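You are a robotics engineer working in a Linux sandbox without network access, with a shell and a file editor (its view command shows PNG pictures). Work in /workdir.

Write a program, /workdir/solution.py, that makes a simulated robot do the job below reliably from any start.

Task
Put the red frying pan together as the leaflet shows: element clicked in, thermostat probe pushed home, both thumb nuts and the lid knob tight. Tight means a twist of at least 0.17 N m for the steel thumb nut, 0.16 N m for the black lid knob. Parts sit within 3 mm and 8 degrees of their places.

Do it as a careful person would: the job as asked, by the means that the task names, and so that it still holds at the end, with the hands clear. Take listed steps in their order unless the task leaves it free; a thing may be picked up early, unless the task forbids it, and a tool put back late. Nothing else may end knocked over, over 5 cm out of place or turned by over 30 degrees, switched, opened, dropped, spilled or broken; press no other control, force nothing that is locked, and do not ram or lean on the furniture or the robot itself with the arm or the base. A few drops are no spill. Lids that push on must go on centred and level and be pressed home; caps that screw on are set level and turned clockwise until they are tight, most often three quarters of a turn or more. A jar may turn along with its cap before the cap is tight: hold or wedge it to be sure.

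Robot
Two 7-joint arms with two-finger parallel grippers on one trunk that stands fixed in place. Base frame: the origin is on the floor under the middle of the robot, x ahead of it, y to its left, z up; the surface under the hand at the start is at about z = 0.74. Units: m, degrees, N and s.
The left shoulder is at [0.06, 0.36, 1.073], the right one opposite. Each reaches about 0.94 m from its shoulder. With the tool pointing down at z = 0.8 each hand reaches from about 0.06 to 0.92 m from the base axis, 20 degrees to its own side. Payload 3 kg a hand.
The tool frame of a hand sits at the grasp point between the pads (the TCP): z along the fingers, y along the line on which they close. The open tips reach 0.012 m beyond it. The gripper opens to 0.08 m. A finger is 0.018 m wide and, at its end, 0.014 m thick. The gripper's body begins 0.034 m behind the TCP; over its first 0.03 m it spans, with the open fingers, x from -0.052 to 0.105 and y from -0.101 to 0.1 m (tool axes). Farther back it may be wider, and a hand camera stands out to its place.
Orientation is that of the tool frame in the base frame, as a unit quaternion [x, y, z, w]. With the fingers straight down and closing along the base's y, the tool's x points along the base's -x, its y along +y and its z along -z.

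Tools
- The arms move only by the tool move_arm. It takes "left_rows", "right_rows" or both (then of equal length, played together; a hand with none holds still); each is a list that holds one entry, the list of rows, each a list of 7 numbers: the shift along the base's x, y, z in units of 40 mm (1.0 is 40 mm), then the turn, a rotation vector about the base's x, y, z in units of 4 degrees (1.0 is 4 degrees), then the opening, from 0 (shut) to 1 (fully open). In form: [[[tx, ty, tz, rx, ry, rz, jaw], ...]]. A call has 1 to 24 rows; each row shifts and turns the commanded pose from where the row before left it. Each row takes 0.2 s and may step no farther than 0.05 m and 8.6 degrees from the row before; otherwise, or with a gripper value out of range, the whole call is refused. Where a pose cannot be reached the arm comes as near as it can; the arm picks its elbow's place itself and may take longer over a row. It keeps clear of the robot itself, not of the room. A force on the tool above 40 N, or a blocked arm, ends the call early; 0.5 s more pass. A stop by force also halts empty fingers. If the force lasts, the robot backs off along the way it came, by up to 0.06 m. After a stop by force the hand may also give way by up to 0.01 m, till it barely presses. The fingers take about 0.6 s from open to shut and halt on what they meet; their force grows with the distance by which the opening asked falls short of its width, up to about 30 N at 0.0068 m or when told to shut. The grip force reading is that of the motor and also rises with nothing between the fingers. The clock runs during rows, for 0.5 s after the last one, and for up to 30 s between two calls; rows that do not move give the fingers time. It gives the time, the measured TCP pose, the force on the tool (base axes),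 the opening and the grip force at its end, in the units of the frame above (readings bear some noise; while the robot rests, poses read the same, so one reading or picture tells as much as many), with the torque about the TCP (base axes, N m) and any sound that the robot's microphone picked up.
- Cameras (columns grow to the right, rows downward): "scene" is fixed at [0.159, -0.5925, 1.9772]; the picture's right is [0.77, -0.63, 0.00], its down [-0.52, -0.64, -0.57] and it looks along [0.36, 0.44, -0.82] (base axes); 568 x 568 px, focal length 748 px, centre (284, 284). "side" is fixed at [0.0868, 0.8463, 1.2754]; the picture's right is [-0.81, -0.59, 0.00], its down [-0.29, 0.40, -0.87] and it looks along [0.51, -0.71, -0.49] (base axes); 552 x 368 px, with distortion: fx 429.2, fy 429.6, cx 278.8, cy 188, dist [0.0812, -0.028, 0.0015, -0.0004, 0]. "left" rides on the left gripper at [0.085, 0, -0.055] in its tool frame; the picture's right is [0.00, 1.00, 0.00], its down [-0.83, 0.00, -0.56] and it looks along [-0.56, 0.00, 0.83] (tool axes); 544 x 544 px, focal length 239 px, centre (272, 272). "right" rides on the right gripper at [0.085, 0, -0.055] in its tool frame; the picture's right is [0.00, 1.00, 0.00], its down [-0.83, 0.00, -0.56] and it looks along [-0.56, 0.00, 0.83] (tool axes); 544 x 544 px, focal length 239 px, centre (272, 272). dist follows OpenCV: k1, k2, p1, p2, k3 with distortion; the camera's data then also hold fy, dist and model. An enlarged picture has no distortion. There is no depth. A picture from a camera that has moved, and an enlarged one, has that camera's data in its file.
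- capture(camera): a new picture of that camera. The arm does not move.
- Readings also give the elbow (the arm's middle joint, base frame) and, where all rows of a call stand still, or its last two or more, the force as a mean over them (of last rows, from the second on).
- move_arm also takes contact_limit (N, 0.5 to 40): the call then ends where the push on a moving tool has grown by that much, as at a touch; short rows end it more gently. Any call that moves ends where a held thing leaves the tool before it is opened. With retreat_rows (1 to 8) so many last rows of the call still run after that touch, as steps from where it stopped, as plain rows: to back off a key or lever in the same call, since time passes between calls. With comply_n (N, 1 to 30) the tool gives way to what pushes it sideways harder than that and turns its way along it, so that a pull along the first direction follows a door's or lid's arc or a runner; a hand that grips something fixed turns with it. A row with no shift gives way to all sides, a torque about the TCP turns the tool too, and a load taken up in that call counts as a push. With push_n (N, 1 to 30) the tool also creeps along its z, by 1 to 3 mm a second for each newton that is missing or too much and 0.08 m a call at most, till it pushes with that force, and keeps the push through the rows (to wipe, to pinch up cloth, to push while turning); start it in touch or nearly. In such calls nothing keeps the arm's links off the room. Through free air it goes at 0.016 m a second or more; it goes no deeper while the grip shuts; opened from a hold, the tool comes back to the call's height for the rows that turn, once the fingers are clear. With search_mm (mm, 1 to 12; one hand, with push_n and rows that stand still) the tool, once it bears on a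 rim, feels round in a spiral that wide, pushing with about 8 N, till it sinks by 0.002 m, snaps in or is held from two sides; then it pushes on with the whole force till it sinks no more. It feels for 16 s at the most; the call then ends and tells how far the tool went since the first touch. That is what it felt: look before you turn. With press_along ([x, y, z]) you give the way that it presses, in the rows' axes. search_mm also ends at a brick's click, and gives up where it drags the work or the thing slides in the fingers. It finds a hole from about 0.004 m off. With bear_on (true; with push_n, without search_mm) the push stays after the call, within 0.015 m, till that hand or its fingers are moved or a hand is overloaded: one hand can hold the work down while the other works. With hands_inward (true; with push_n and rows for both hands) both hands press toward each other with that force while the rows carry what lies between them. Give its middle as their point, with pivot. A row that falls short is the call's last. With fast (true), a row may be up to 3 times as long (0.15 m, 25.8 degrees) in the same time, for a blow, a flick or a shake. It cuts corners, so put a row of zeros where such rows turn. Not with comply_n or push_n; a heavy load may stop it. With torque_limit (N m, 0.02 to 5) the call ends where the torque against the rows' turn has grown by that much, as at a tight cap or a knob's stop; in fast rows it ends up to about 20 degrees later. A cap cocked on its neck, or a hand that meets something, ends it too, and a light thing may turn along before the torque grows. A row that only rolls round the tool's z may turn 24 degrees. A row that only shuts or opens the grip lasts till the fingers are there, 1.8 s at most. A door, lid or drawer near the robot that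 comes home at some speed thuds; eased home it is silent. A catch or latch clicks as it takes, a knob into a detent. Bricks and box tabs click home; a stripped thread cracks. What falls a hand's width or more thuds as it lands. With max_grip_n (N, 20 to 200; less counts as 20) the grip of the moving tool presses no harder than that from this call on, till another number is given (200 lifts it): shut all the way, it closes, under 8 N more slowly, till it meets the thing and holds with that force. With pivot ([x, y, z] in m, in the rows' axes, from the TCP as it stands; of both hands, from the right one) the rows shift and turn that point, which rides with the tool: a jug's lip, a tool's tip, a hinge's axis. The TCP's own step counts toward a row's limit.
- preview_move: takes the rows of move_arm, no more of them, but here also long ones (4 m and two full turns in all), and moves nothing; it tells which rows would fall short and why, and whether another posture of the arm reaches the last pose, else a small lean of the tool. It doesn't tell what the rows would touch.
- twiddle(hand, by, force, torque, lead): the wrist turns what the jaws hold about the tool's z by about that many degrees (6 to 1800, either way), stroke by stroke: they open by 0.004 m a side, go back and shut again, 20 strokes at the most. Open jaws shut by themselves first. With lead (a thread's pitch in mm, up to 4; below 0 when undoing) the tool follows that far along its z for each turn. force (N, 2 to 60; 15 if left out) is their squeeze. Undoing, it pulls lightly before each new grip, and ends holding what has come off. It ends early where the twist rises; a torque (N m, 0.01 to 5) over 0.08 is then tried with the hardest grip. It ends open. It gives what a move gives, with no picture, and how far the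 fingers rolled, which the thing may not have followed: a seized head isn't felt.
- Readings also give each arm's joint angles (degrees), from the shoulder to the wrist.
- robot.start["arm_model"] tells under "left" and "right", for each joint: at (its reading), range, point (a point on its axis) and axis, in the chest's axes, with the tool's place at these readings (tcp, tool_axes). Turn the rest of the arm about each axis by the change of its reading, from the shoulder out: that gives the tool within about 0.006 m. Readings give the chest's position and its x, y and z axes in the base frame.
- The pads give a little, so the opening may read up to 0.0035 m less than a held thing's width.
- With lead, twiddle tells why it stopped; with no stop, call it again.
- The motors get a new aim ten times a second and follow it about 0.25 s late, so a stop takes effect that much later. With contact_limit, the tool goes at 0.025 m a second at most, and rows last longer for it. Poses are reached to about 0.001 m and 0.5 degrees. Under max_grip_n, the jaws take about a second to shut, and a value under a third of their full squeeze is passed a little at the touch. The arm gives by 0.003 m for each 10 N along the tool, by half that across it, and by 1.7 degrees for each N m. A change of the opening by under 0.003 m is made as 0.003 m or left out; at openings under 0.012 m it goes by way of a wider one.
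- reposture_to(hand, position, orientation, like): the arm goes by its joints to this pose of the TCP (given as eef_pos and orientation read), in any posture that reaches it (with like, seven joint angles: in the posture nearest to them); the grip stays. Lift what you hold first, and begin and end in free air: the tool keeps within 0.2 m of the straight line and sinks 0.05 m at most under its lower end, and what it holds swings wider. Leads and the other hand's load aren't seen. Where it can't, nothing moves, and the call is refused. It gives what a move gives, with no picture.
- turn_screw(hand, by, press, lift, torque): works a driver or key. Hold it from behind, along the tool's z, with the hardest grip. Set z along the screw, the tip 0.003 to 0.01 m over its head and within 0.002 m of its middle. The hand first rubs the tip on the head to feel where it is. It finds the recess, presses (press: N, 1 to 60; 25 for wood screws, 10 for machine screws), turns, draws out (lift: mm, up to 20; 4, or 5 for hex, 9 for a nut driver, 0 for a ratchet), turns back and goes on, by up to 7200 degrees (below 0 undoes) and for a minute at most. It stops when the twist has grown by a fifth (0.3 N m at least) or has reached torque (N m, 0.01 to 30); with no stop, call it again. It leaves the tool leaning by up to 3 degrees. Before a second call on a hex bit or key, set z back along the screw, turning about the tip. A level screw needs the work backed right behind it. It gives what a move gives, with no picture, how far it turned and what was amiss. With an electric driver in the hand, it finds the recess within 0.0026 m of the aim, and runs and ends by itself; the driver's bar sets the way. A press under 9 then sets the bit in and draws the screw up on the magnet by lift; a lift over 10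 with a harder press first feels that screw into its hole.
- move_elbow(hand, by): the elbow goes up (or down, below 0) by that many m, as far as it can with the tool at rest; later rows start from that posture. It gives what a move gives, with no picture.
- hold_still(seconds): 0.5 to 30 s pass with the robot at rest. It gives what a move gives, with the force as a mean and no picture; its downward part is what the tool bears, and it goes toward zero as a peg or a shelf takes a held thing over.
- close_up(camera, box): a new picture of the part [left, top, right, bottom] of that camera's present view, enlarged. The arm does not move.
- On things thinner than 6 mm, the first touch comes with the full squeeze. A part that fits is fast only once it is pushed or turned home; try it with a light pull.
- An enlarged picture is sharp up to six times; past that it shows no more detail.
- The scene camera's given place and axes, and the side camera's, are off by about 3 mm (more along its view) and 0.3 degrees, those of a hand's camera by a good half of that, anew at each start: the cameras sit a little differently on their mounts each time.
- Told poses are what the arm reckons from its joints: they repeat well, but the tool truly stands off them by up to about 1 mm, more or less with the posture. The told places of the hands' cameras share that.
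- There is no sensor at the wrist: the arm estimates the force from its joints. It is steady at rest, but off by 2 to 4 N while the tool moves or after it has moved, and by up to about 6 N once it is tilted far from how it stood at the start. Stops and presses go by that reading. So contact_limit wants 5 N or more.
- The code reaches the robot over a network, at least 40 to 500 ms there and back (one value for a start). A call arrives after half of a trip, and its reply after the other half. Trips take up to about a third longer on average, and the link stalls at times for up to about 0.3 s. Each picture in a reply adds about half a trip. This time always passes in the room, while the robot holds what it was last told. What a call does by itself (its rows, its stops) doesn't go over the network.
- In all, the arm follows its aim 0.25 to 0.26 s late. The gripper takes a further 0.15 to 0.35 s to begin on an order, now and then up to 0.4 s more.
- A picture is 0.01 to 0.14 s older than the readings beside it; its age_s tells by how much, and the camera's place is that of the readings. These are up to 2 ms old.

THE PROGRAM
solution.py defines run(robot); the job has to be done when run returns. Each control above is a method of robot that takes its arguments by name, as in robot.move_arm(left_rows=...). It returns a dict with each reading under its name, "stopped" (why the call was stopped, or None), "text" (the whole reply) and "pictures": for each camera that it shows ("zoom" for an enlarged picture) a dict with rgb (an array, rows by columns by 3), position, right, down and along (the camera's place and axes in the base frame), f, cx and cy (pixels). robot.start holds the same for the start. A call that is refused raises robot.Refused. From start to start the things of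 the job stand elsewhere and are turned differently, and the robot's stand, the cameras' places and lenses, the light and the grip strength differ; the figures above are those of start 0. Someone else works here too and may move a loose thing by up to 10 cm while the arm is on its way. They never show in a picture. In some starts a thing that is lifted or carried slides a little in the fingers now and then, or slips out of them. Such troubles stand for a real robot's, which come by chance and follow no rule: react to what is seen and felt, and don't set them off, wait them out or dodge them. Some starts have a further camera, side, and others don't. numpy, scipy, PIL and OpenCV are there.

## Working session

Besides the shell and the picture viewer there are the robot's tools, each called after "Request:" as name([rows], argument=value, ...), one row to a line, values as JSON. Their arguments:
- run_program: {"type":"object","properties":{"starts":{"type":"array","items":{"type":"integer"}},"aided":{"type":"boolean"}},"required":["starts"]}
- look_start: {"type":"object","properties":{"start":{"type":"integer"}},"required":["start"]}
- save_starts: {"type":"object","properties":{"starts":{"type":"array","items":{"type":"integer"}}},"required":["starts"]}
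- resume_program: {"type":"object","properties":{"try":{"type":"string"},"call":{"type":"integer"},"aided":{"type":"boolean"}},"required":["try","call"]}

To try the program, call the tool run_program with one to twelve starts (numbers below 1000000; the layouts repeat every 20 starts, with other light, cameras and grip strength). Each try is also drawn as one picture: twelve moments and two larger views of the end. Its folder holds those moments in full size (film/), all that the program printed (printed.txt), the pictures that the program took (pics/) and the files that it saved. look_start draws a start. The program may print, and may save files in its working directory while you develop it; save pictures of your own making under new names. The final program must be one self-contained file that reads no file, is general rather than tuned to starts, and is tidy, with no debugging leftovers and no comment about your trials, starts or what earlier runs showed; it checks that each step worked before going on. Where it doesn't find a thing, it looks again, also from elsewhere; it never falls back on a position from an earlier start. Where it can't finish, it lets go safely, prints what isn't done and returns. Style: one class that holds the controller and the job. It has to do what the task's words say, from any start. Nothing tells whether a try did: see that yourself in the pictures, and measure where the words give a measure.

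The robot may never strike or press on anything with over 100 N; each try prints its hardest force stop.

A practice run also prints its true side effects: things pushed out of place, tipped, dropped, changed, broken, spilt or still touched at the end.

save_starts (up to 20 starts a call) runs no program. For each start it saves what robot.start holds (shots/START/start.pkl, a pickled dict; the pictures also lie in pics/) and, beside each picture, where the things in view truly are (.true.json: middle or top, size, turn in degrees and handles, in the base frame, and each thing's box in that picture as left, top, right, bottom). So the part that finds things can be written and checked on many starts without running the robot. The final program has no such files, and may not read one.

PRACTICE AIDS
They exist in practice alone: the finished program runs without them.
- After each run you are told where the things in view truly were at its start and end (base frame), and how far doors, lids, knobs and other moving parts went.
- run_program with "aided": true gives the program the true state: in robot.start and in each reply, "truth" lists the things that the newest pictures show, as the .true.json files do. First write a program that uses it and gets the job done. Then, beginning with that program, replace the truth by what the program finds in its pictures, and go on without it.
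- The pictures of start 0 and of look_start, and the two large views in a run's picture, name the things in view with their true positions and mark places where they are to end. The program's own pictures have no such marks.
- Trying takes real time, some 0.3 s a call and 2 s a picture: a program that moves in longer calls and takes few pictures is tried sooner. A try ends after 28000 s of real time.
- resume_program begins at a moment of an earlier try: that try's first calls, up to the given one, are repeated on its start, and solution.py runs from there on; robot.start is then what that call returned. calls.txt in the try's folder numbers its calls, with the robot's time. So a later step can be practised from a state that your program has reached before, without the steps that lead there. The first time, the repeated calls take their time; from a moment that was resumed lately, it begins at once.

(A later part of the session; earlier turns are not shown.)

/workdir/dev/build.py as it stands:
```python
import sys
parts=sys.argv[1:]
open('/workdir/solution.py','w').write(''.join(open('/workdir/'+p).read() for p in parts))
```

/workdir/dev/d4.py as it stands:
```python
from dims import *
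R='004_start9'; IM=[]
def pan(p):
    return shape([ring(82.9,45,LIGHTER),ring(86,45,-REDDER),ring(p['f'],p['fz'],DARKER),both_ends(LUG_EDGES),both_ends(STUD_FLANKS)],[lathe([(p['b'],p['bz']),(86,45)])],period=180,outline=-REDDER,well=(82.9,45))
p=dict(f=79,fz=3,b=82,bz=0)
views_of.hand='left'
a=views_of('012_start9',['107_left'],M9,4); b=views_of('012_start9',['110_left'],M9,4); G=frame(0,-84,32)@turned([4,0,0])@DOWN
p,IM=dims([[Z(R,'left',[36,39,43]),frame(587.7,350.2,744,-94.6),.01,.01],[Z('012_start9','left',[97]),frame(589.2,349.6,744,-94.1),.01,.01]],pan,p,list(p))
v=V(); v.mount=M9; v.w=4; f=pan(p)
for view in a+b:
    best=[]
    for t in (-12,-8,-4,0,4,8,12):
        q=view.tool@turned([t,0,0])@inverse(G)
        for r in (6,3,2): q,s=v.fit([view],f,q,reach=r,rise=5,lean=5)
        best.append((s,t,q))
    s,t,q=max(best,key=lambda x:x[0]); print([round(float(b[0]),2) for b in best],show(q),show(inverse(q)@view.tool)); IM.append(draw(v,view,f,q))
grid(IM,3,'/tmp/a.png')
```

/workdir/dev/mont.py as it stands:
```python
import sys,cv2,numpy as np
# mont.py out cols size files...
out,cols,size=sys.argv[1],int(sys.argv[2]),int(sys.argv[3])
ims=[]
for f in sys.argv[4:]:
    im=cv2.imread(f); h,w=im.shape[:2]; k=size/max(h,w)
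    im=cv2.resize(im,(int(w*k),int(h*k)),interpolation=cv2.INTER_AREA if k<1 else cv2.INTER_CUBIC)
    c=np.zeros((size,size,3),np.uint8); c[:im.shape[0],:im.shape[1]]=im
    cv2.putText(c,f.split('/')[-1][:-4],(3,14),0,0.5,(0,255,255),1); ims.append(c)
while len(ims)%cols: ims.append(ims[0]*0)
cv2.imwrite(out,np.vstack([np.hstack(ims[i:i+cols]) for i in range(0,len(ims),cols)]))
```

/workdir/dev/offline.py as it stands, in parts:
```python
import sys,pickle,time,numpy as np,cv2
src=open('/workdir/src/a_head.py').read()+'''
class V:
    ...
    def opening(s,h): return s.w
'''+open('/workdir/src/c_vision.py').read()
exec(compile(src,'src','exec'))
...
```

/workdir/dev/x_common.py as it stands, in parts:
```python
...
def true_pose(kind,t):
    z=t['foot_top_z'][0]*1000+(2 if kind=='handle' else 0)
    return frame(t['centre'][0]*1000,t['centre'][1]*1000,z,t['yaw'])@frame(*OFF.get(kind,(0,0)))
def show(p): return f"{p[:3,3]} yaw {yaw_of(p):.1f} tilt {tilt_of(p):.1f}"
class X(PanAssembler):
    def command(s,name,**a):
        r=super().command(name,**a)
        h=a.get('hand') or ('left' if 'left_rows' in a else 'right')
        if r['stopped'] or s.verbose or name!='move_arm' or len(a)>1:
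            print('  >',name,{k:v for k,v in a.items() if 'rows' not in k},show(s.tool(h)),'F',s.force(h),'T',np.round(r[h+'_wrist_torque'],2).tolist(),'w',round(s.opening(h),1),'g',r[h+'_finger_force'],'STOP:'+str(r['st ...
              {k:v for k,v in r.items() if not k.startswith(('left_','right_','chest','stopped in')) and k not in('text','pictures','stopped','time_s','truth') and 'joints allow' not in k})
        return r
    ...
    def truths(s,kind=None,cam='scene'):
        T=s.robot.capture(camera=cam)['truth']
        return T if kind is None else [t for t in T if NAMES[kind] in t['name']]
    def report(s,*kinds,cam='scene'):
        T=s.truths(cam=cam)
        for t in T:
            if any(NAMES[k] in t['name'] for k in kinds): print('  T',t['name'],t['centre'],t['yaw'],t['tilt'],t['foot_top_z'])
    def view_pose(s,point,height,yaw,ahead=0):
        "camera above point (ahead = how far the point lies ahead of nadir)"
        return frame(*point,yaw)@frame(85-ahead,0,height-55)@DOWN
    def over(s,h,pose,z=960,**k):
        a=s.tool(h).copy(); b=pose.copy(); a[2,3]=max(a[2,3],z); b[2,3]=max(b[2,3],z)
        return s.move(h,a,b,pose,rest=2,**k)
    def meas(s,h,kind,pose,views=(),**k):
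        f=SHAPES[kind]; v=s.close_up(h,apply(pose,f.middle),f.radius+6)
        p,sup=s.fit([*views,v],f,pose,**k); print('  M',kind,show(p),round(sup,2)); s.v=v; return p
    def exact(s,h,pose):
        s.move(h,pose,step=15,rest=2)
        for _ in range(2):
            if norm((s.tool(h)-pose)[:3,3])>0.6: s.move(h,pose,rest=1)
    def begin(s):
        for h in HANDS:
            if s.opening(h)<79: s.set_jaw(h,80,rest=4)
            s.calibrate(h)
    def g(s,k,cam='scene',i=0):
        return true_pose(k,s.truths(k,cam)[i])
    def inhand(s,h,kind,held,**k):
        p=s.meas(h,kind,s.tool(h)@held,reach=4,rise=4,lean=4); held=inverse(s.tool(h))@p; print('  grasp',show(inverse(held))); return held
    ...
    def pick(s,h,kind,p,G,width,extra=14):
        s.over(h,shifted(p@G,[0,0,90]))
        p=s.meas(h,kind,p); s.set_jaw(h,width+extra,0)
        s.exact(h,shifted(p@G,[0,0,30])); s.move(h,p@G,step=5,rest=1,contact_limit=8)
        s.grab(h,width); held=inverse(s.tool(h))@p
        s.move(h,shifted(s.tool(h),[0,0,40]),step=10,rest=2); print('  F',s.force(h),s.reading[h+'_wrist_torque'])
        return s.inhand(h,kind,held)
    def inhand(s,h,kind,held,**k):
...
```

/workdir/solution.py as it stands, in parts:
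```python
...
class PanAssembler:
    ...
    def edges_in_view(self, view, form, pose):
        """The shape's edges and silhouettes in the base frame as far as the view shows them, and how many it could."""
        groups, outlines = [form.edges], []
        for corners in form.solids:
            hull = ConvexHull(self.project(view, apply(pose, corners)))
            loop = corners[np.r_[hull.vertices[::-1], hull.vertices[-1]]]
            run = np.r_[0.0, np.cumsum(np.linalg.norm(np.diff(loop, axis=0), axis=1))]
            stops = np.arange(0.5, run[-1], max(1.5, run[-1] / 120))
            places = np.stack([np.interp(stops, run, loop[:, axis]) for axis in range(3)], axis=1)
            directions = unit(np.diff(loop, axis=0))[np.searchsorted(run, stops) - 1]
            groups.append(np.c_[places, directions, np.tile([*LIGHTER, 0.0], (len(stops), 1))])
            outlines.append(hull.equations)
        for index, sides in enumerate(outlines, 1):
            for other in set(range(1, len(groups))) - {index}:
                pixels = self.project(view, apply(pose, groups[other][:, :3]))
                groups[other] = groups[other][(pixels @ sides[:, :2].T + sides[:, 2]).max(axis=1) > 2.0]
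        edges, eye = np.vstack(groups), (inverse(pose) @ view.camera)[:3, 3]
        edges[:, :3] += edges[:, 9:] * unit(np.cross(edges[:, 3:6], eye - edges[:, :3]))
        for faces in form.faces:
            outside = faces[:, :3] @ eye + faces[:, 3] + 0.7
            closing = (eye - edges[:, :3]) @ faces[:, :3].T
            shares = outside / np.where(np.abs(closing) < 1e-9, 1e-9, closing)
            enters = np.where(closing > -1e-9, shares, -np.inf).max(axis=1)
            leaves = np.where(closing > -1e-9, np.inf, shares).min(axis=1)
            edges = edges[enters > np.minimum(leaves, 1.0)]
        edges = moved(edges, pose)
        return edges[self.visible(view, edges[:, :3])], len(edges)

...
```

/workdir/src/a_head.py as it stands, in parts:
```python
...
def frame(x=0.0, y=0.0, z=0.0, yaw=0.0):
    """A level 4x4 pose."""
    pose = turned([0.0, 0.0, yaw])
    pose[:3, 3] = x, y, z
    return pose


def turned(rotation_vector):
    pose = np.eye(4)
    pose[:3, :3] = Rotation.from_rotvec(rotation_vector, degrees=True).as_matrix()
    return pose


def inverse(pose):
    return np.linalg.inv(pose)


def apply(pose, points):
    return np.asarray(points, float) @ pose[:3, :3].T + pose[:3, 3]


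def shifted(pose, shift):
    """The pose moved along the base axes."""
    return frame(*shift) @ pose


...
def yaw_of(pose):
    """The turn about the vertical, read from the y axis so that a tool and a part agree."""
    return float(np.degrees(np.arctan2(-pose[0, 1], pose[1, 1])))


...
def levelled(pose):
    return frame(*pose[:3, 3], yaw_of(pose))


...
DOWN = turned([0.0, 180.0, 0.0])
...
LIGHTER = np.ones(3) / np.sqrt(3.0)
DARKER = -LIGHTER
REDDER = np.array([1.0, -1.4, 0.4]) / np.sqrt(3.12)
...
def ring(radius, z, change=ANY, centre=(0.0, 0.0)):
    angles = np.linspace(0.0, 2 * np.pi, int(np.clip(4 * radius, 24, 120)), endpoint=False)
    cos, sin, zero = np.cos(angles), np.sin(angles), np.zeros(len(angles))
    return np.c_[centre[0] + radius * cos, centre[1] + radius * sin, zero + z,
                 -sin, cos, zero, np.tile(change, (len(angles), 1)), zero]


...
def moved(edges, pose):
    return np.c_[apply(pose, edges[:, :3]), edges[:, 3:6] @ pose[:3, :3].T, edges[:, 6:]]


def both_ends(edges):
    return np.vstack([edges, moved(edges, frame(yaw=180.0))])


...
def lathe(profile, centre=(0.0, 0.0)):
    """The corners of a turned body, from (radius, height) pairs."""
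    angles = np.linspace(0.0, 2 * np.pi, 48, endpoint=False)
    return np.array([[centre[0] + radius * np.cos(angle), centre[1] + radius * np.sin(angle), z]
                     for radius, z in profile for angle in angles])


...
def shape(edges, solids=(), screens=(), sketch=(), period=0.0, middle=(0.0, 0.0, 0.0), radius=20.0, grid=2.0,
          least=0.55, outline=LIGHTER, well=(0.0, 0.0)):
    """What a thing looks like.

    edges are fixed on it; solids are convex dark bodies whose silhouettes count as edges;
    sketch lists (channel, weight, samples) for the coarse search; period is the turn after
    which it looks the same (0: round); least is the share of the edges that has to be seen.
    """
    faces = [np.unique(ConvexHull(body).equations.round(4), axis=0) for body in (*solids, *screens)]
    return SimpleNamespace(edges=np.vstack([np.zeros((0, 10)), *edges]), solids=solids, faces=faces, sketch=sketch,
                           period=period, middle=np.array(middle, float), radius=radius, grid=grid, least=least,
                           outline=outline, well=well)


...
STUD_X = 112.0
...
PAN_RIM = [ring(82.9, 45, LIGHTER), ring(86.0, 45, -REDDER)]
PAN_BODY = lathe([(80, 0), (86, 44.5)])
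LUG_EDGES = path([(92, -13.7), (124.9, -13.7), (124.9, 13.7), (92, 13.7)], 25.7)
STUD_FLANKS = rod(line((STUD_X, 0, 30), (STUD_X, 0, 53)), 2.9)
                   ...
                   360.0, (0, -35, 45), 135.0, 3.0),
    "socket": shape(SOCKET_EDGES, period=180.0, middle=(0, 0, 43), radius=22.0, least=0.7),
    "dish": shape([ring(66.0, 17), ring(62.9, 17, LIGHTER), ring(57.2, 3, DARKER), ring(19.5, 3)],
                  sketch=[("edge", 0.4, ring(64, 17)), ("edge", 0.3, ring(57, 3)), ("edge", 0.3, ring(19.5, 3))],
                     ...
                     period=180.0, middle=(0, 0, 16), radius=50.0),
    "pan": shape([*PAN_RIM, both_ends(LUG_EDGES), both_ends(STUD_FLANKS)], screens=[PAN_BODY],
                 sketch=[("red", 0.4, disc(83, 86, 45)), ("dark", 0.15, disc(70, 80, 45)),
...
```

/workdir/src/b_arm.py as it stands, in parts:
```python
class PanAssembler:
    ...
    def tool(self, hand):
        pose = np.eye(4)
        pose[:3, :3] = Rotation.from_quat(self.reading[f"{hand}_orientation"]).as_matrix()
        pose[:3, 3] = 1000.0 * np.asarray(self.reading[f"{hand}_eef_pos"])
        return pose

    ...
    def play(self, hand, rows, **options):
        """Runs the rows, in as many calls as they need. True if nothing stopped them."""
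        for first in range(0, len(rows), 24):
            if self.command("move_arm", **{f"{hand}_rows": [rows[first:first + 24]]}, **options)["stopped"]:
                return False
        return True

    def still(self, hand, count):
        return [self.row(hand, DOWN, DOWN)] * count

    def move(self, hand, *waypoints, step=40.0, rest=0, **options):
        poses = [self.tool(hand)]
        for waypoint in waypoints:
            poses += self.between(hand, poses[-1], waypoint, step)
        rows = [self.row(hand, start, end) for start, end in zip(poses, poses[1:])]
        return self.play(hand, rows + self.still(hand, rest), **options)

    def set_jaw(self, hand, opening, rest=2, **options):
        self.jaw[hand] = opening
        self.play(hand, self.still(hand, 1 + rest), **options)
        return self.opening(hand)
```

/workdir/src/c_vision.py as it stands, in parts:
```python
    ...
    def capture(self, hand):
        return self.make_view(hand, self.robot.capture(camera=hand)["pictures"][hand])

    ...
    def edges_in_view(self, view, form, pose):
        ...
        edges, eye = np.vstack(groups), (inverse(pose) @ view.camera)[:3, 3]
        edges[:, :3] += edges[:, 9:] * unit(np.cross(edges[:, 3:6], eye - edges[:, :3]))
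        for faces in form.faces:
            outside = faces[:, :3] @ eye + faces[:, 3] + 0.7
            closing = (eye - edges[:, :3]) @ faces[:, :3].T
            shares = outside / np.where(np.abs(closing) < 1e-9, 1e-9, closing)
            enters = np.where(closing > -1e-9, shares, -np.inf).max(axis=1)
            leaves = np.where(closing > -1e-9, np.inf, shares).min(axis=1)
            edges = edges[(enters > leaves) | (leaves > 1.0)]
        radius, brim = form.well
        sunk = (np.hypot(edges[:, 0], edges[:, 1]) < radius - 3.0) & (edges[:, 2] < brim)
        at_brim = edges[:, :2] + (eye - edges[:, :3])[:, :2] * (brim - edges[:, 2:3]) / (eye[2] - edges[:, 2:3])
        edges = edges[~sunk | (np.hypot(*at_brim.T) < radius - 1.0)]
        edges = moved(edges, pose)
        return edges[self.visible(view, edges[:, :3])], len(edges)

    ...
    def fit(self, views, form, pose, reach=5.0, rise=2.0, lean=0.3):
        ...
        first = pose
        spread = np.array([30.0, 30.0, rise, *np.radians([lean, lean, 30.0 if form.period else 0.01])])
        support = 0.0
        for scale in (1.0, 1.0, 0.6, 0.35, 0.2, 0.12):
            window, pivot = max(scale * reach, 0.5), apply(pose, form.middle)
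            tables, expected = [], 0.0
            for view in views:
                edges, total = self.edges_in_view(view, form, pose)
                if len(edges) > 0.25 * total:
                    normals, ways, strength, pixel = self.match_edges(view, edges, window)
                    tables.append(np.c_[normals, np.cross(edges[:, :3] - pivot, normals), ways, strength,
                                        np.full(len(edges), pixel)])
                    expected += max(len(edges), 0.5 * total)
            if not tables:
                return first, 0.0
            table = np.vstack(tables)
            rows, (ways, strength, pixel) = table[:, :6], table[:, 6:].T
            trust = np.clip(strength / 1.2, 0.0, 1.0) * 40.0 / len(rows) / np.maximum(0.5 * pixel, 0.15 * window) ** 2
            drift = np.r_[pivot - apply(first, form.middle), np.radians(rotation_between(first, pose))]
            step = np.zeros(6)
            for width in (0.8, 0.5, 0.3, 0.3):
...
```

View /tmp/a.png

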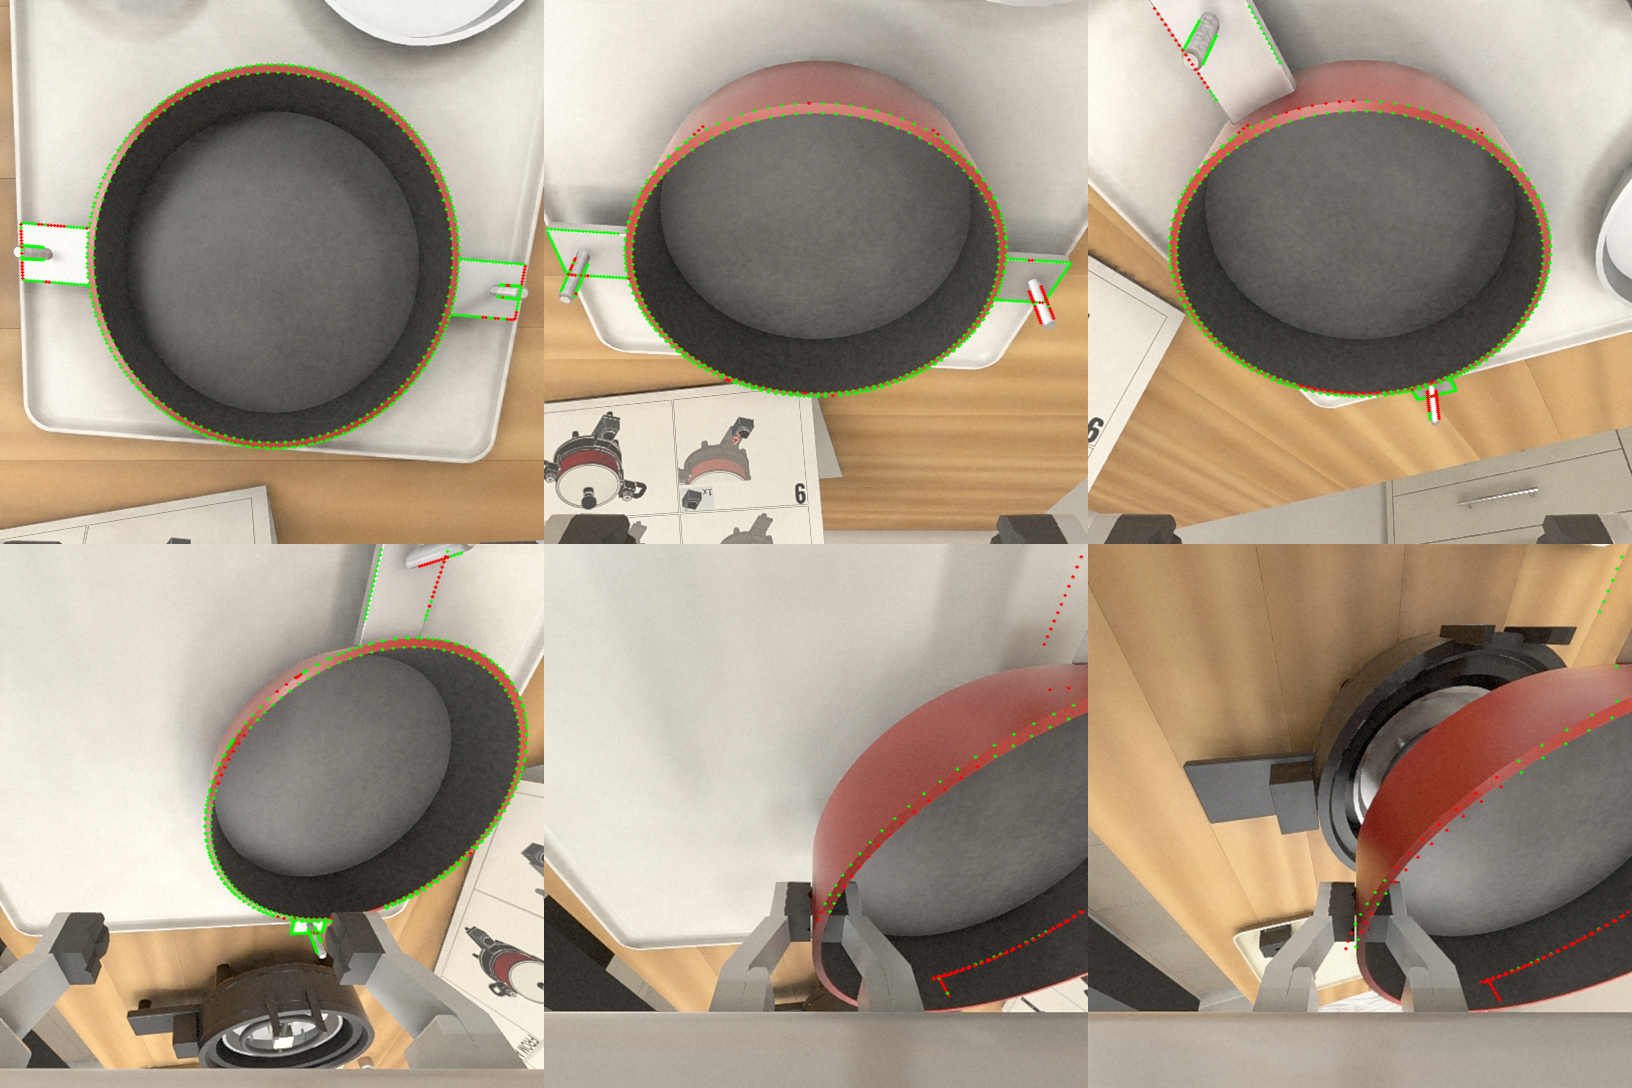

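```bash
cd /workdir; python3 - <<'E'
s=open('src/a_head.py').read()
s=s.replace("well=(0.0, 0.0)):","well=None):").replace("int(np.clip(4 * radius, 24, 120))","int(np.clip(4 * radius, 24, 200))")
open('src/a_head.py','w').write(s)
s=open('src/c_vision.py').read()
a=s.index("        radius, brim = form.well"); b=s.index("        edges = moved(edges, pose)\n        return edges[")
s=s[:a]+'''        if form.well:
            floor, radius, brim = form.well
            at_brim = floor[:, :2] + (eye - floor[:, :3])[:, :2] * (brim - floor[:, 2:3]) / (eye[2] - floor[:, 2:3])
            edges = np.vstack([edges, floor[np.hypot(*at_brim.T) < radius - 1.0]])
'''+s[b:]
s=s.replace("(enters > leaves) | (leaves > 1.0)","enters > np.minimum(leaves, 1.0)").replace("if len(edges) > 0.25 * total:","if len(edges) > 0.2 * total:").replace("max(len(edges), 0.5 * total)","max(len(edges), 0.35 * total)")
open('src/c_vision.py','w').write(s)
s=open('dev/d4.py').read()
s=s.replace("ring(p['f'],p['fz'],DARKER),","").replace("well=(82.9,45)","well=(ring(p['f'],p['fz'],DARKER),82.9,45)").replace("f=79,fz=3,b=82","f=72,fz=3,b=75").replace("turned([4,0,0])","turned([14,0,0])").replace("frame(0,-84,32)","frame(0,-81.5,32)")
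open('dev/d4.py','w').write(s)
E
cd dev; python3 d4.py
```

```text
{'f': 71.94, 'fz': 4.46, 'b': 71.51, 'bz': 7.18} ['[587.75 350.22 744.  ] yaw -94.6 tilt 0.0', '[589.17 349.47 744.  ] yaw -94.2 tilt 0.0'] med 0.11 maxoff 0.37
[0.53, 0.57, 0.31, 0.24, 0.23, 0.2, 0.15] [589.31 337.67 772.81] yaw -92.8 tilt 3.2 [-12.48 -86.3   40.73] yaw -1.5 tilt 5.7
[0.49, 0.51, 0.52, 0.24, 0.18, 0.21, 0.16] [572.01  66.25 852.72] yaw -89.5 tilt 11.9 [ -9.99 -87.78  41.93] yaw -0.9 tilt 6.0
```

View /tmp/a.png

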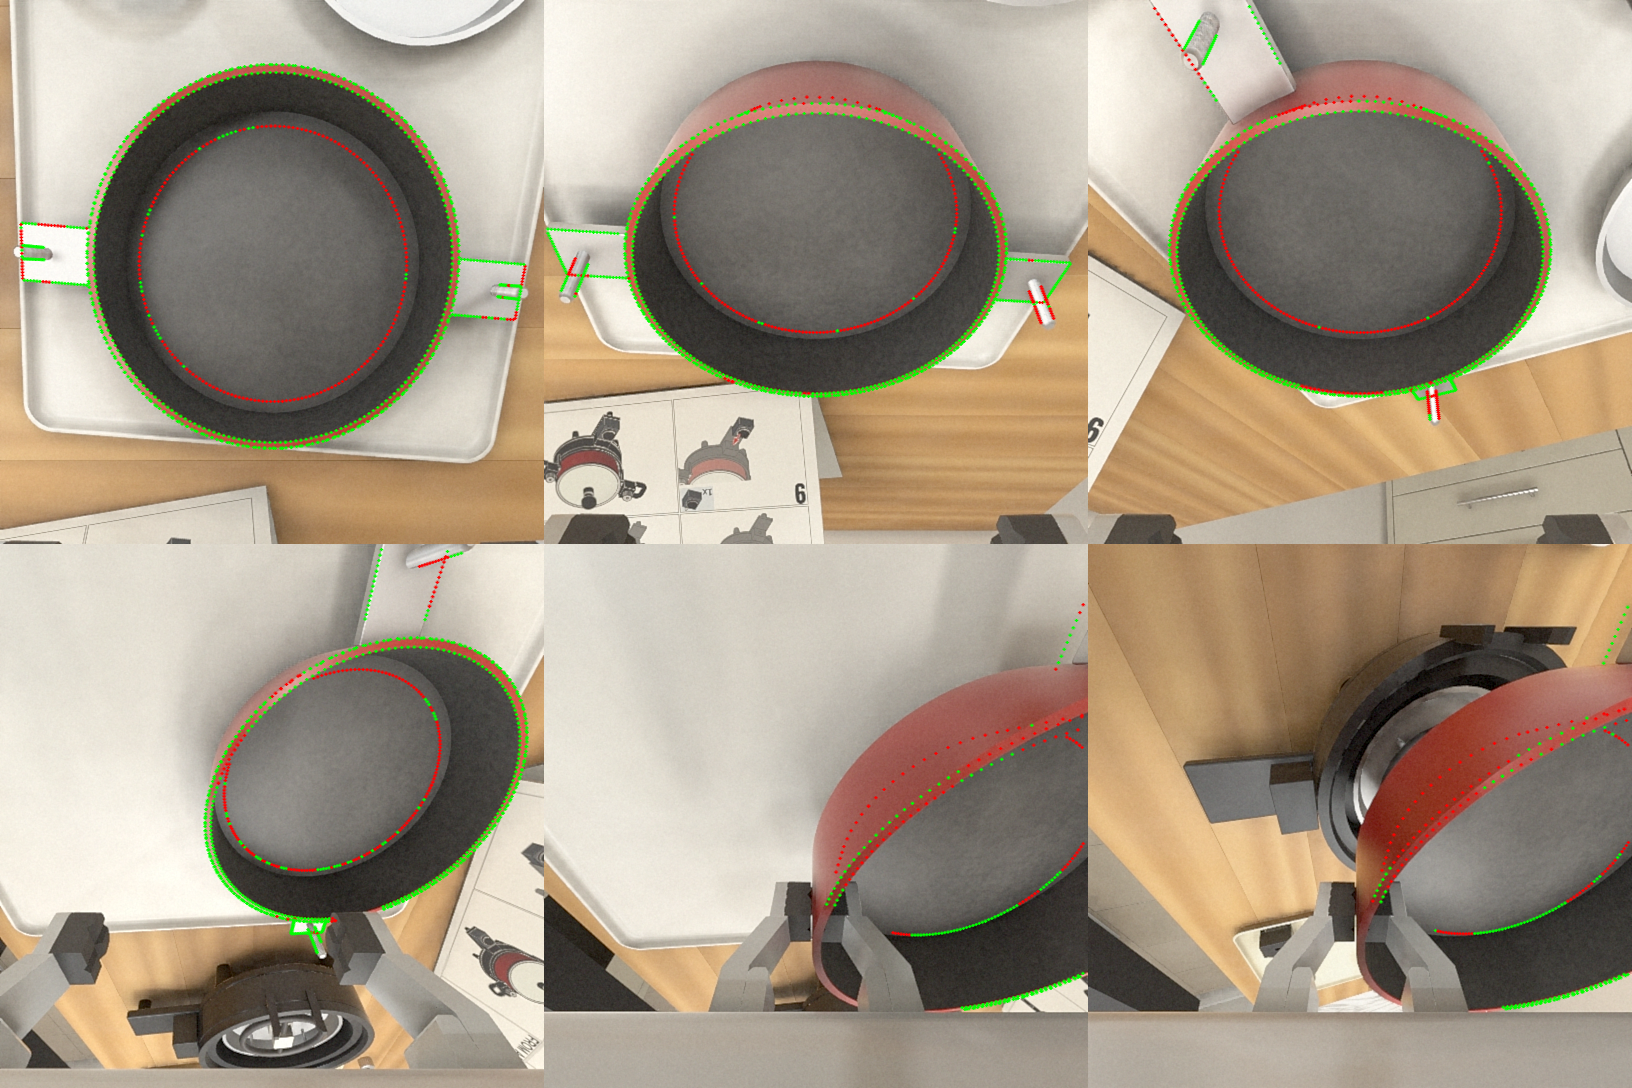

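```bash
cd /workdir/dev; sed -i 's/f=72,fz=3,b=75/f=79.5,fz=3,b=83/; s/turned(\[14,0,0\])/turned([4,0,0])/; s/-81.5,32/-84,32/; s/grid(IM,3/grid(IM[3:],3/' d4.py; python3 d4.py
```

```text
{'f': 78.59, 'fz': 4.28, 'b': 81.55, 'bz': 0.35} ['[587.76 350.22 744.  ] yaw -94.6 tilt 0.0', '[589.18 349.45 744.  ] yaw -94.2 tilt 0.0'] med 0.08 maxoff 0.36
[0.0, 0.0, 0.0, 0.74, 0.73, 0.36, 0.29] [586.05 350.24 779.38] yaw -94.0 tilt 2.9 [ -0.27 -83.07  31.63] yaw -0.1 tilt 6.5
[0.0, 0.0, 0.0, 0.71, 0.7, 0.28, 0.3] [565.05  78.35 858.34] yaw -90.9 tilt 8.7 [  1.07 -82.9   31.32] yaw 0.7 tilt 6.7
```

View /tmp/a.png

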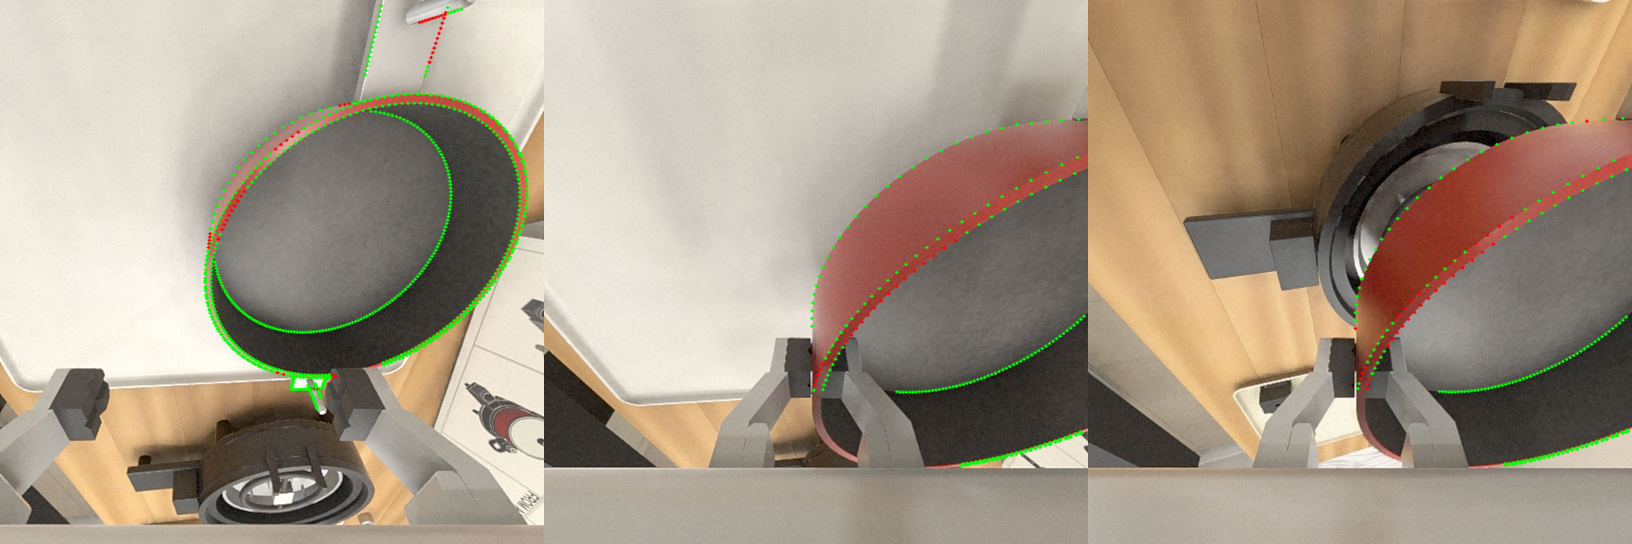

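```bash
cd /workdir; python3 - <<'E'
s=open('src/a_head.py').read()
s=s.replace("PAN_BODY = lathe([(80, 0), (86, 44.5)])","PAN_BODY = lathe([(81.5, 0.3), (86, 45)])")
s=s.replace('''both_ends(STUD_FLANKS)], screens=[PAN_BODY],''','''both_ends(STUD_FLANKS)], [PAN_BODY],
                 outline=-REDDER, well=(ring(78.6, 4.2, DARKER), 82.9, 45),''')
s=s.replace('''shape([ring(66.0, 17), ring(62.9, 17, LIGHTER), ring(57.2, 3, DARKER), ring(19.5, 3)],''','''shape([ring(66.0, 17), ring(62.9, 17), ring(19.5, 3)], well=(ring(57.2, 3), 62.9, 17),''')
s=s.replace('''    "socket":''','''    "lug": shape([LUG_EDGES, STUD_FLANKS, ring(2.6, 55.6, centre=(STUD_X, 0))], screens=[PAN_BODY], period=360.0,
                 middle=(STUD_X, 0, 38), radius=26.0),
    "socket":''')
open('src/a_head.py','w').write(s)
E
cat > dev/x3.py <<'E'
def run(robot):
    s=X(robot); h='left'; s.move(h,shifted(levelled(s.tool(h))@DOWN,[0,0,40])); s.begin()
    st=frame(562.5,75.8,740,-90.5)
    p=s.g('pan'); print(show(p))
    G=frame(yaw=-40)@frame(0,-83.2,32)@turned([6,0,0])@DOWN
    held=s.pick(h,'pan',p,G,3,11)
    place=lambda z: st@frame(0,0,z)@inverse(held)
    s.over(h,place(100),z=900)
    held=s.inhand(h,'pan',held)
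    s.exact(h,place(75)); held=s.inhand(h,'pan',held)
    s.exact(h,place(70))
    s.move(h,place(50),step=3,contact_limit=6,rest=1); print(show(inverse(st)@s.tool(h)@held))
    s.inhand(h,'pan',held)
    s.set_jaw(h,14)
    s.move(h,shifted(s.tool(h),[0,0,130]),step=20,rest=2); pan=s.meas(h,'pan',st@frame(0,0,57)); s.report('pan','stand',cam=h)
    s.over(h,frame(300,520,1120)@DOWN)
    h='right'
    hs=[s.g('handle',i=i) for i in (0,1)]
    for i in (0,1):
        side=pan@frame(yaw=180*i); stud=apply(side,[112,0,45])
        s.over(h,s.view_pose(stud,150,0,0)); a=s.meas(h,'lug',side); v=s.v
        s.move(h,s.view_pose(stud,130,0,85),rest=2); a=s.meas(h,'lug',a,[v]); print('stud',apply(a,[112,0,56]))
        tgt=frame(*apply(a,[112,0,26]),yaw_of(a))
        G=frame(0,0,23,180*i)@DOWN
        held=s.pick(h,'handle',hs[i],G,40)
        place=lambda z: tgt@frame(0,0,z)@inverse(held)
        s.over(h,place(45),z=920)
        held=s.inhand(h,'handle',held)
        s.exact(h,place(27)); s.capture(h)
        s.move(h,place(-10),step=4,contact_limit=6,rest=1); print(show(inverse(tgt)@s.tool(h)@held))
        s.inhand(h,'handle',held)
        s.set_jaw(h,54)
        s.move(h,shifted(s.tool(h),[0,0,80]),step=20,rest=2); s.meas(h,'handle',tgt@frame(0,0,-6)); s.report('handle',cam=h)
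E
python3 dev/build.py src/a_head.py src/b_arm.py src/c_vision.py dev/x_common.py dev/x3.py
```

```text
(no output)
```

Request:
resume_program(try="runs/011_start9", call=67, aided=true)

```text
start 9: the program ran to its end; ended at 242 s after 80 calls; force stops 0; side effects: none; picture: runs/013_start9/film.png
truly, at the start (base frame, m): frying pan stand middle [0.524, 0.077, 0.783], turned -91.0 degrees; reflector dish middle [0.419, 0.42, 0.752], turned -95.0 degrees; red pan middle [0.588, 0.351, 0.772], turned -95.0 degrees; side handle middle [0.477, -0.18, 0.755], turned -91.0 degrees; side handle middle [0.399, -0.178, 0.755], turned -91.0 degrees; round glass lid middle [0.594, -0.306, 0.77], turned -91.0 degrees; grey thermostat probe middle [0.392, -0.289, 0.761], turned 105.0 degrees; heating element middle [0.416, 0.287, 0.755], turned -95.0 degrees; steel thumb nut middle [0.741, -0.203, 0.747], turned 167.0 degrees; steel thumb nut middle [0.575, -0.086, 0.747], turned 45.0 degrees; black lid knob middle [0.366, -0.372, 0.759], turned 96.0 degrees; frying pan leaflet middle [0.845, 0.157, 0.873], turned -80.0 degrees; white enamel tray middle [0.512, 0.357, 0.746], turned -95.0 degrees; cream enamel tray middle [0.52, -0.266, 0.746], turned -91.0 degrees
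truly, at the end (base frame, m): frying pan stand middle [0.524, 0.077, 0.783], turned -91.0 degrees; reflector dish middle [0.563, 0.076, 0.778], turned -93.0 degrees; red pan middle [0.562, 0.076, 0.826], turned -91.0 degrees; side handle middle [0.48, -0.21, 0.755], turned -90.0 degrees; side handle middle [0.563, 0.208, 0.829], turned 89.0 degrees; round glass lid middle [0.594, -0.306, 0.77], turned -91.0 degrees; grey thermostat probe middle [0.392, -0.289, 0.761], turned 105.0 degrees; heating element middle [0.562, 0.076, 0.786], turned -91.0 degrees; steel thumb nut middle [0.741, -0.203, 0.747], turned 167.0 degrees; steel thumb nut middle [0.575, -0.086, 0.747], turned 45.0 degrees; black lid knob middle [0.366, -0.372, 0.759], turned 96.0 degrees; white enamel tray middle [0.513, 0.355, 0.746], turned -94.0 degrees; frying pan leaflet middle [0.845, 0.157, 0.873], turned -80.0 degrees
w -0.2 tilt 0.2
  inhand pan [562.2  75.7 798.2] yaw -90.6 tilt 0.1 0.75 39 grasp [-53.5 -63.7  32.1] yaw -38.4 tilt 6.6
  M pan [562.4  76.3 798. ] yaw -90.6 tilt 0.1 0.85
  T frying pan stand [0.524, 0.077, 0.783] -91.0 0 [0.74, 0.825]
  T red pan [0.562, 0.076, 0.826] -91.0 0 [0.798, 0.854]
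  M lug [562.6  77.  795.4] yaw -90.7 tilt 0.8 0.79
  M lug [562.7  77.4 800.1] yaw -90.7 tilt 0.9 0.86
stud [561.3 -35.5 854.3]
  M handle [ 476.3 -160.5  744.4] yaw -91.0 tilt 0.2 0.96
  > move_arm {'contact_limit': 8} [ 476.2 -159.7  767.8] yaw -91.5 tilt 0.9 F [-1.1  0.4 -1.1] T [0.01, 0.02, 0.07] w 54.0 g 0.0  {}
  grabbed 0.0 28.3 [-1.   0.3 -1.1]
  F [ 0.6  0.  -0.7] [-0.01, 0.13, 0.02]
  inhand handle [ 475.9 -182.1  762.4] yaw -94.2 tilt 14.9 0.54 39 grasp [-10.6  -4.2  49. ] yaw 1.9 tilt 15.7
  inhand handle [560.  -42.6 847.7] yaw -89.5 tilt 12.3 0.44 39 grasp [-19.8 -17.3  69. ] yaw 1.4 tilt 21.2
  > move_arm {'contact_limit': 6} [544.6 -15.1 883.2] yaw -89.5 tilt 21.3 F [0.2 0.3 1.2] T [-0.09, 0.01, 0.19] w 0.0 g 27.9  {}
[  0.2   0.4 -10. ] yaw -0.2 tilt 0.1
  inhand handle [559.7 -40.7 797.9] yaw -97.4 tilt 17.9 0.66 39 grasp [ -8.6 -39.   81.7] yaw 2.2 tilt 39.2
  M handle [565.1 -30.7 819.5] yaw -90.6 tilt 0.1 0.25
  T side handle [0.48, -0.21, 0.755] -90.0 0 [0.742, 0.768]
  T side handle [0.399, -0.178, 0.755] -91.0 0 [0.742, 0.768]
  M lug [562.3  76.5 799.5] yaw 89.3 tilt 0.1 0.89
  M lug [562.3  76.5 798.7] yaw 89.3 tilt 0.1 0.86
stud [563.7 188.5 854.9]
  M handle [ 398.6 -159.   744.6] yaw -91.0 tilt 0.6 1.0
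  > move_arm {'contact_limit': 8} [ 398.5 -158.9  767.1] yaw 89.0 tilt 0.6 F [-0.7  0.1  0.3] T [0.06, -0.08, 0.18] w 54.2 g 0.1  {}
  grabbed 39.7 35.9 [-0.6  0.1  0.3]
  F [-1.  -0.1 -1.8] [-0.06, -0.05, 0.14]
  inhand handle [ 398.6 -158.7  784.7] yaw -91.1 tilt 0.2 0.94 0 grasp [-0.5 -0.  22.9] yaw -179.8 tilt 0.5
  inhand handle [564.7 189.2 870.6] yaw 89.3 tilt 0.2 0.88 0 grasp [-0.4 -0.2 22.8] yaw -180.0 tilt 0.8
  > move_arm {'contact_limit': 6} [564.  188.1 847.1] yaw -90.9 tilt 1.1 F [-0.7  0.8  0.2] T [-0.06, -0.04, 0.21] w 39.7 g 36.0 STOP:w 9 (right hand): the force on the tool changed by as much as was asked; the  {}
[ 0.1 -0.2 -0.6] yaw -0.2 tilt 0.3
  inhand handle [563.  188.3 825. ] yaw 87.7 tilt 1.6 0.78 39 grasp [-0.4 -0.5 22.4] yaw -178.6 tilt 2.6
  M handle [564.  189.1 819.1] yaw 89.1 tilt 0.4 0.88
  T side handle [0.48, -0.21, 0.755] -90.0 0 [0.742, 0.768]
  T side handle [0.563, 0.208, 0.829] 89.0 2 [0.814, 0.843]
```

```bash
cd /workdir/runs/013_start9; head -11 printed.txt | cut -c1-250; grep -v "^[0-9]* [0-9.]* s move_arm" calls.txt | tail -3; tail -3 calls.txt; cd pics; python3 ../../../dev/mont.py /tmp/a.png 4 400 $(ls *.png | grep -v scene| tail -27 | sed -n '1p;4p;8p;9p;10p;11p;12p;20p;22p;23p;24p;25p')
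```

```text
[589. 350. 744.] yaw -94.0 tilt 0.0
  M pan [589.5 349.4 743.8] yaw -94.1 tilt 0.1 0.93
  > move_arm {'contact_limit': 8} [529.5 407.3 776. ] yaw -134.0 tilt 6.4 F [0.6 0.6 0.3] T [0.07, -0.08, 0.25] w 13.7 g 0.0  {}
  grabbed 3.2 35.6 [1.1 0.6 0.8]
  F [-1.   1.9 -4.5] [0.1, 0.11, -0.1]
  inhand pan [587.4 348.4 782.8] yaw -95.1 tilt 0.4 0.72 39 grasp [-53.7 -63.8  32.2] yaw -38.5 tilt 6.6
  inhand pan [561.7  75.2 839.6] yaw -90.8 tilt 0.3 0.76 39 grasp [-53.5 -63.7  32.1] yaw -38.3 tilt 6.7
  inhand pan [562.5  75.2 814.7] yaw -90.7 tilt 0.2 0.75 39 grasp [-53.6 -63.7  32.1] yaw -38.4 tilt 6.7
  > move_arm {'contact_limit': 6} [499.3 130.2 830.3] yaw -129.1 tilt 6.7 F [-0.5  0.3 -1.8] T [0.13, 0.09, 0.25] w 3.2 g 36.2 STOP:w 7 (left hand): the force on the tool changed by as much as was asked; the c {}
[-0.2 -0.1 58.1] yaw -0.2 tilt 0.2
  inhand pan [562.2  75.7 798.2] yaw -90.6 tilt 0.1 0.75 39 grasp [-53.5 -63.7  32.1] yaw -38.4 tilt 6.6
143 235.7 s close_up
146 241.1 s close_up
147 241.6 s capture
145 240.7 s move_arm
146 241.1 s close_up
147 241.6 s capture
```

View /tmp/a.png

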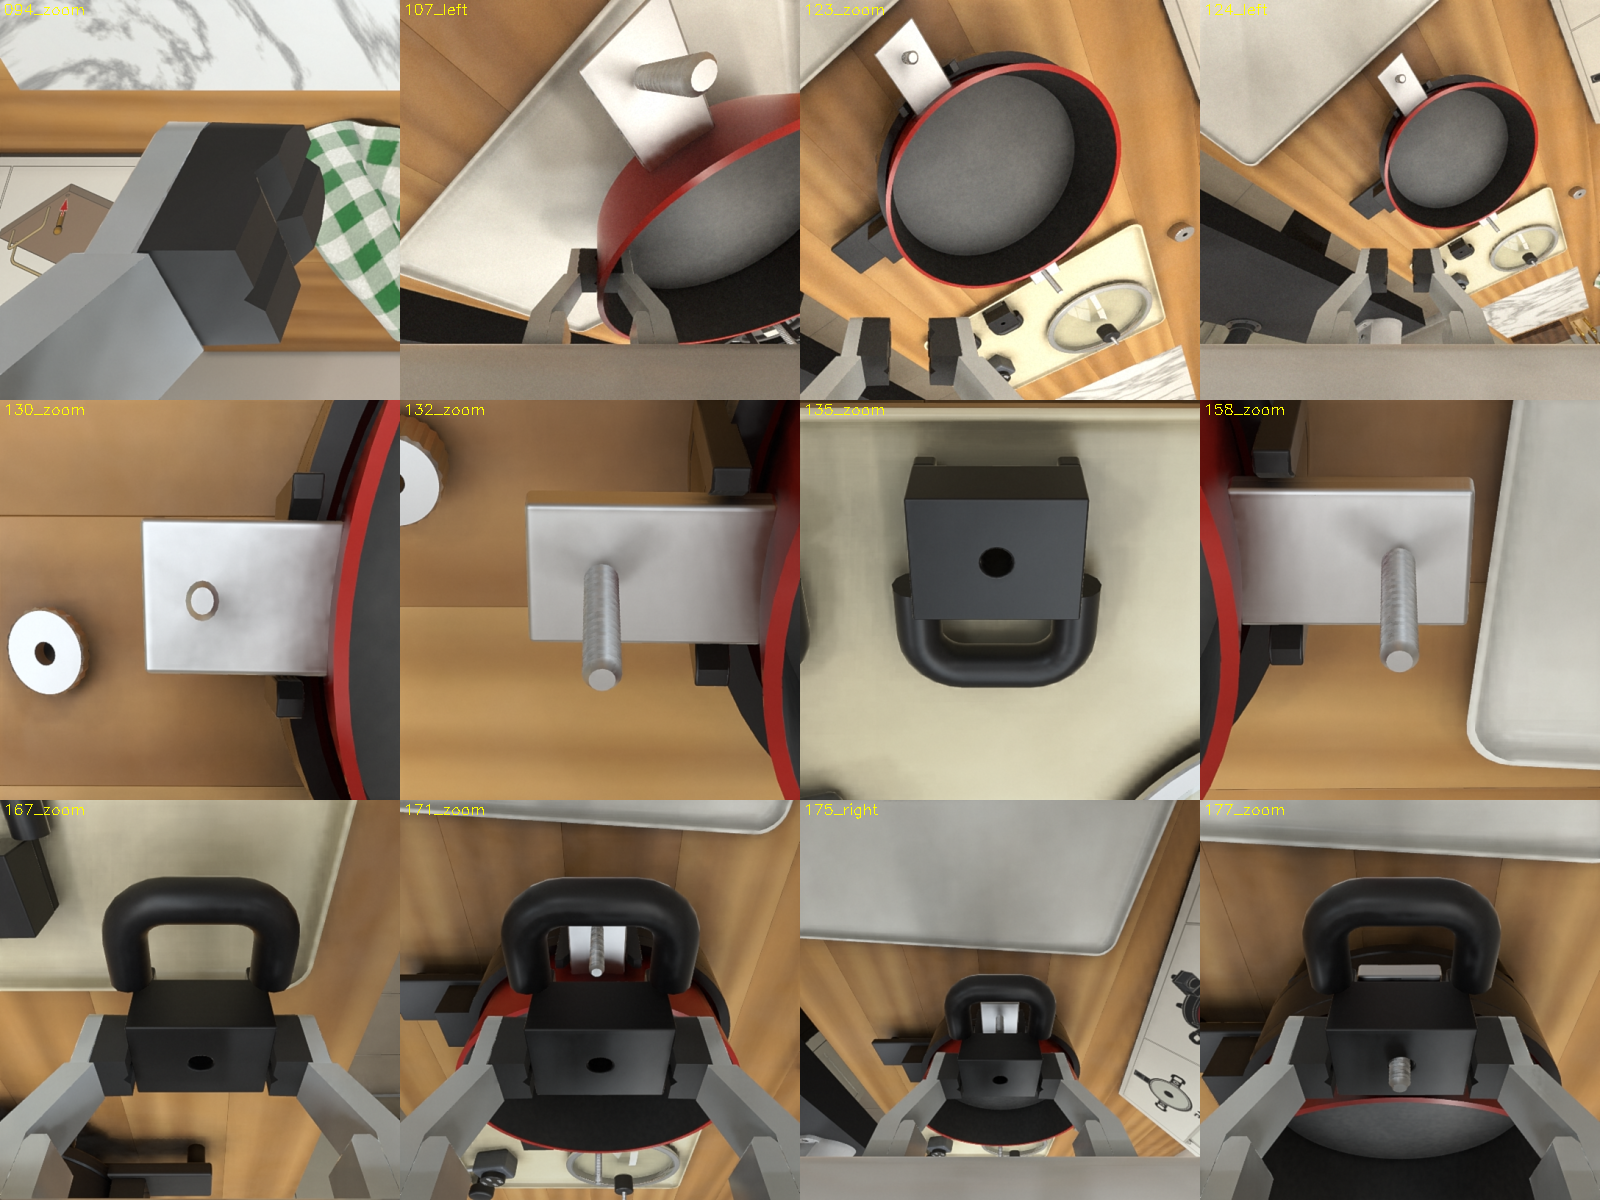

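```bash
cd /workdir; cat > dev/x4.py <<'E'
def run(robot):
    s=X(robot); h='right'; s.move(h,shifted(levelled(s.tool(h))@DOWN,[0,0,40])); s.begin()
    pan=frame(562.4,76.3,798,-90.6)
    hs=[t for t in s.truths('handle') if t['centre'][2]<.78]
    side=pan; stud=apply(side,[112,0,45])
    s.over(h,s.view_pose(stud,150,0,0)); a=s.meas(h,'lug',side); v=s.v
    s.move(h,s.view_pose(stud,130,0,85),rest=2); a=s.meas(h,'lug',a,[v]); print('stud',apply(a,[112,0,56]))
    tgt=frame(*apply(a,[112,0,26]),yaw_of(a))
    G=frame(0,0,23,180)@DOWN
    held=s.pick(h,'handle',true_pose('handle',hs[0]),G,40)
    place=lambda z: tgt@frame(0,0,z)@inverse(held)
    s.over(h,place(45),z=920)
    held=s.inhand(h,'handle',held)
    s.exact(h,place(27))
    s.move(h,place(-10),step=4,contact_limit=6,rest=1); print(show(inverse(tgt)@s.tool(h)@held))
    s.play(h,s.still(h,8),push_n=8); print(show(inverse(tgt)@s.tool(h)@held))
    s.inhand(h,'handle',held)
    s.set_jaw(h,54)
    s.move(h,shifted(s.tool(h),[0,0,80]),step=20,rest=2); s.meas(h,'handle',tgt@frame(0,0,-6)); s.report('handle',cam=h)
    n=true_pose('nut',[t for t in s.truths('nut',h)+s.truths('nut') if t['centre'][0]>.7][0])
    n=frame(*n[:3,3],0)
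    G=frame(0,0,14.5)@DOWN
    held=s.pick(h,'nut',n,G,25)
    top=frame(*apply(a,[112,0,56]),0)
    place=lambda z: top@frame(0,0,z)@inverse(held)
    s.over(h,place(25),z=920)
    held=s.inhand(h,'nut',held)
    s.exact(h,place(8))
    s.move(h,place(-10),step=2,contact_limit=5,rest=1); print(show(inverse(top)@s.tool(h)@held))
    s.inhand(h,'nut',held); s.report('nut',cam=h)
    s.play(h,s.still(h,1))
    for i in range(2):
        r=s.command('twiddle',hand=h,by=360,lead=1.0); s.report('nut',cam=h)
    print(r['text'][-600:])
E
python3 dev/build.py src/a_head.py src/b_arm.py src/c_vision.py dev/x_common.py dev/x4.py
```

```text
(no output)
```

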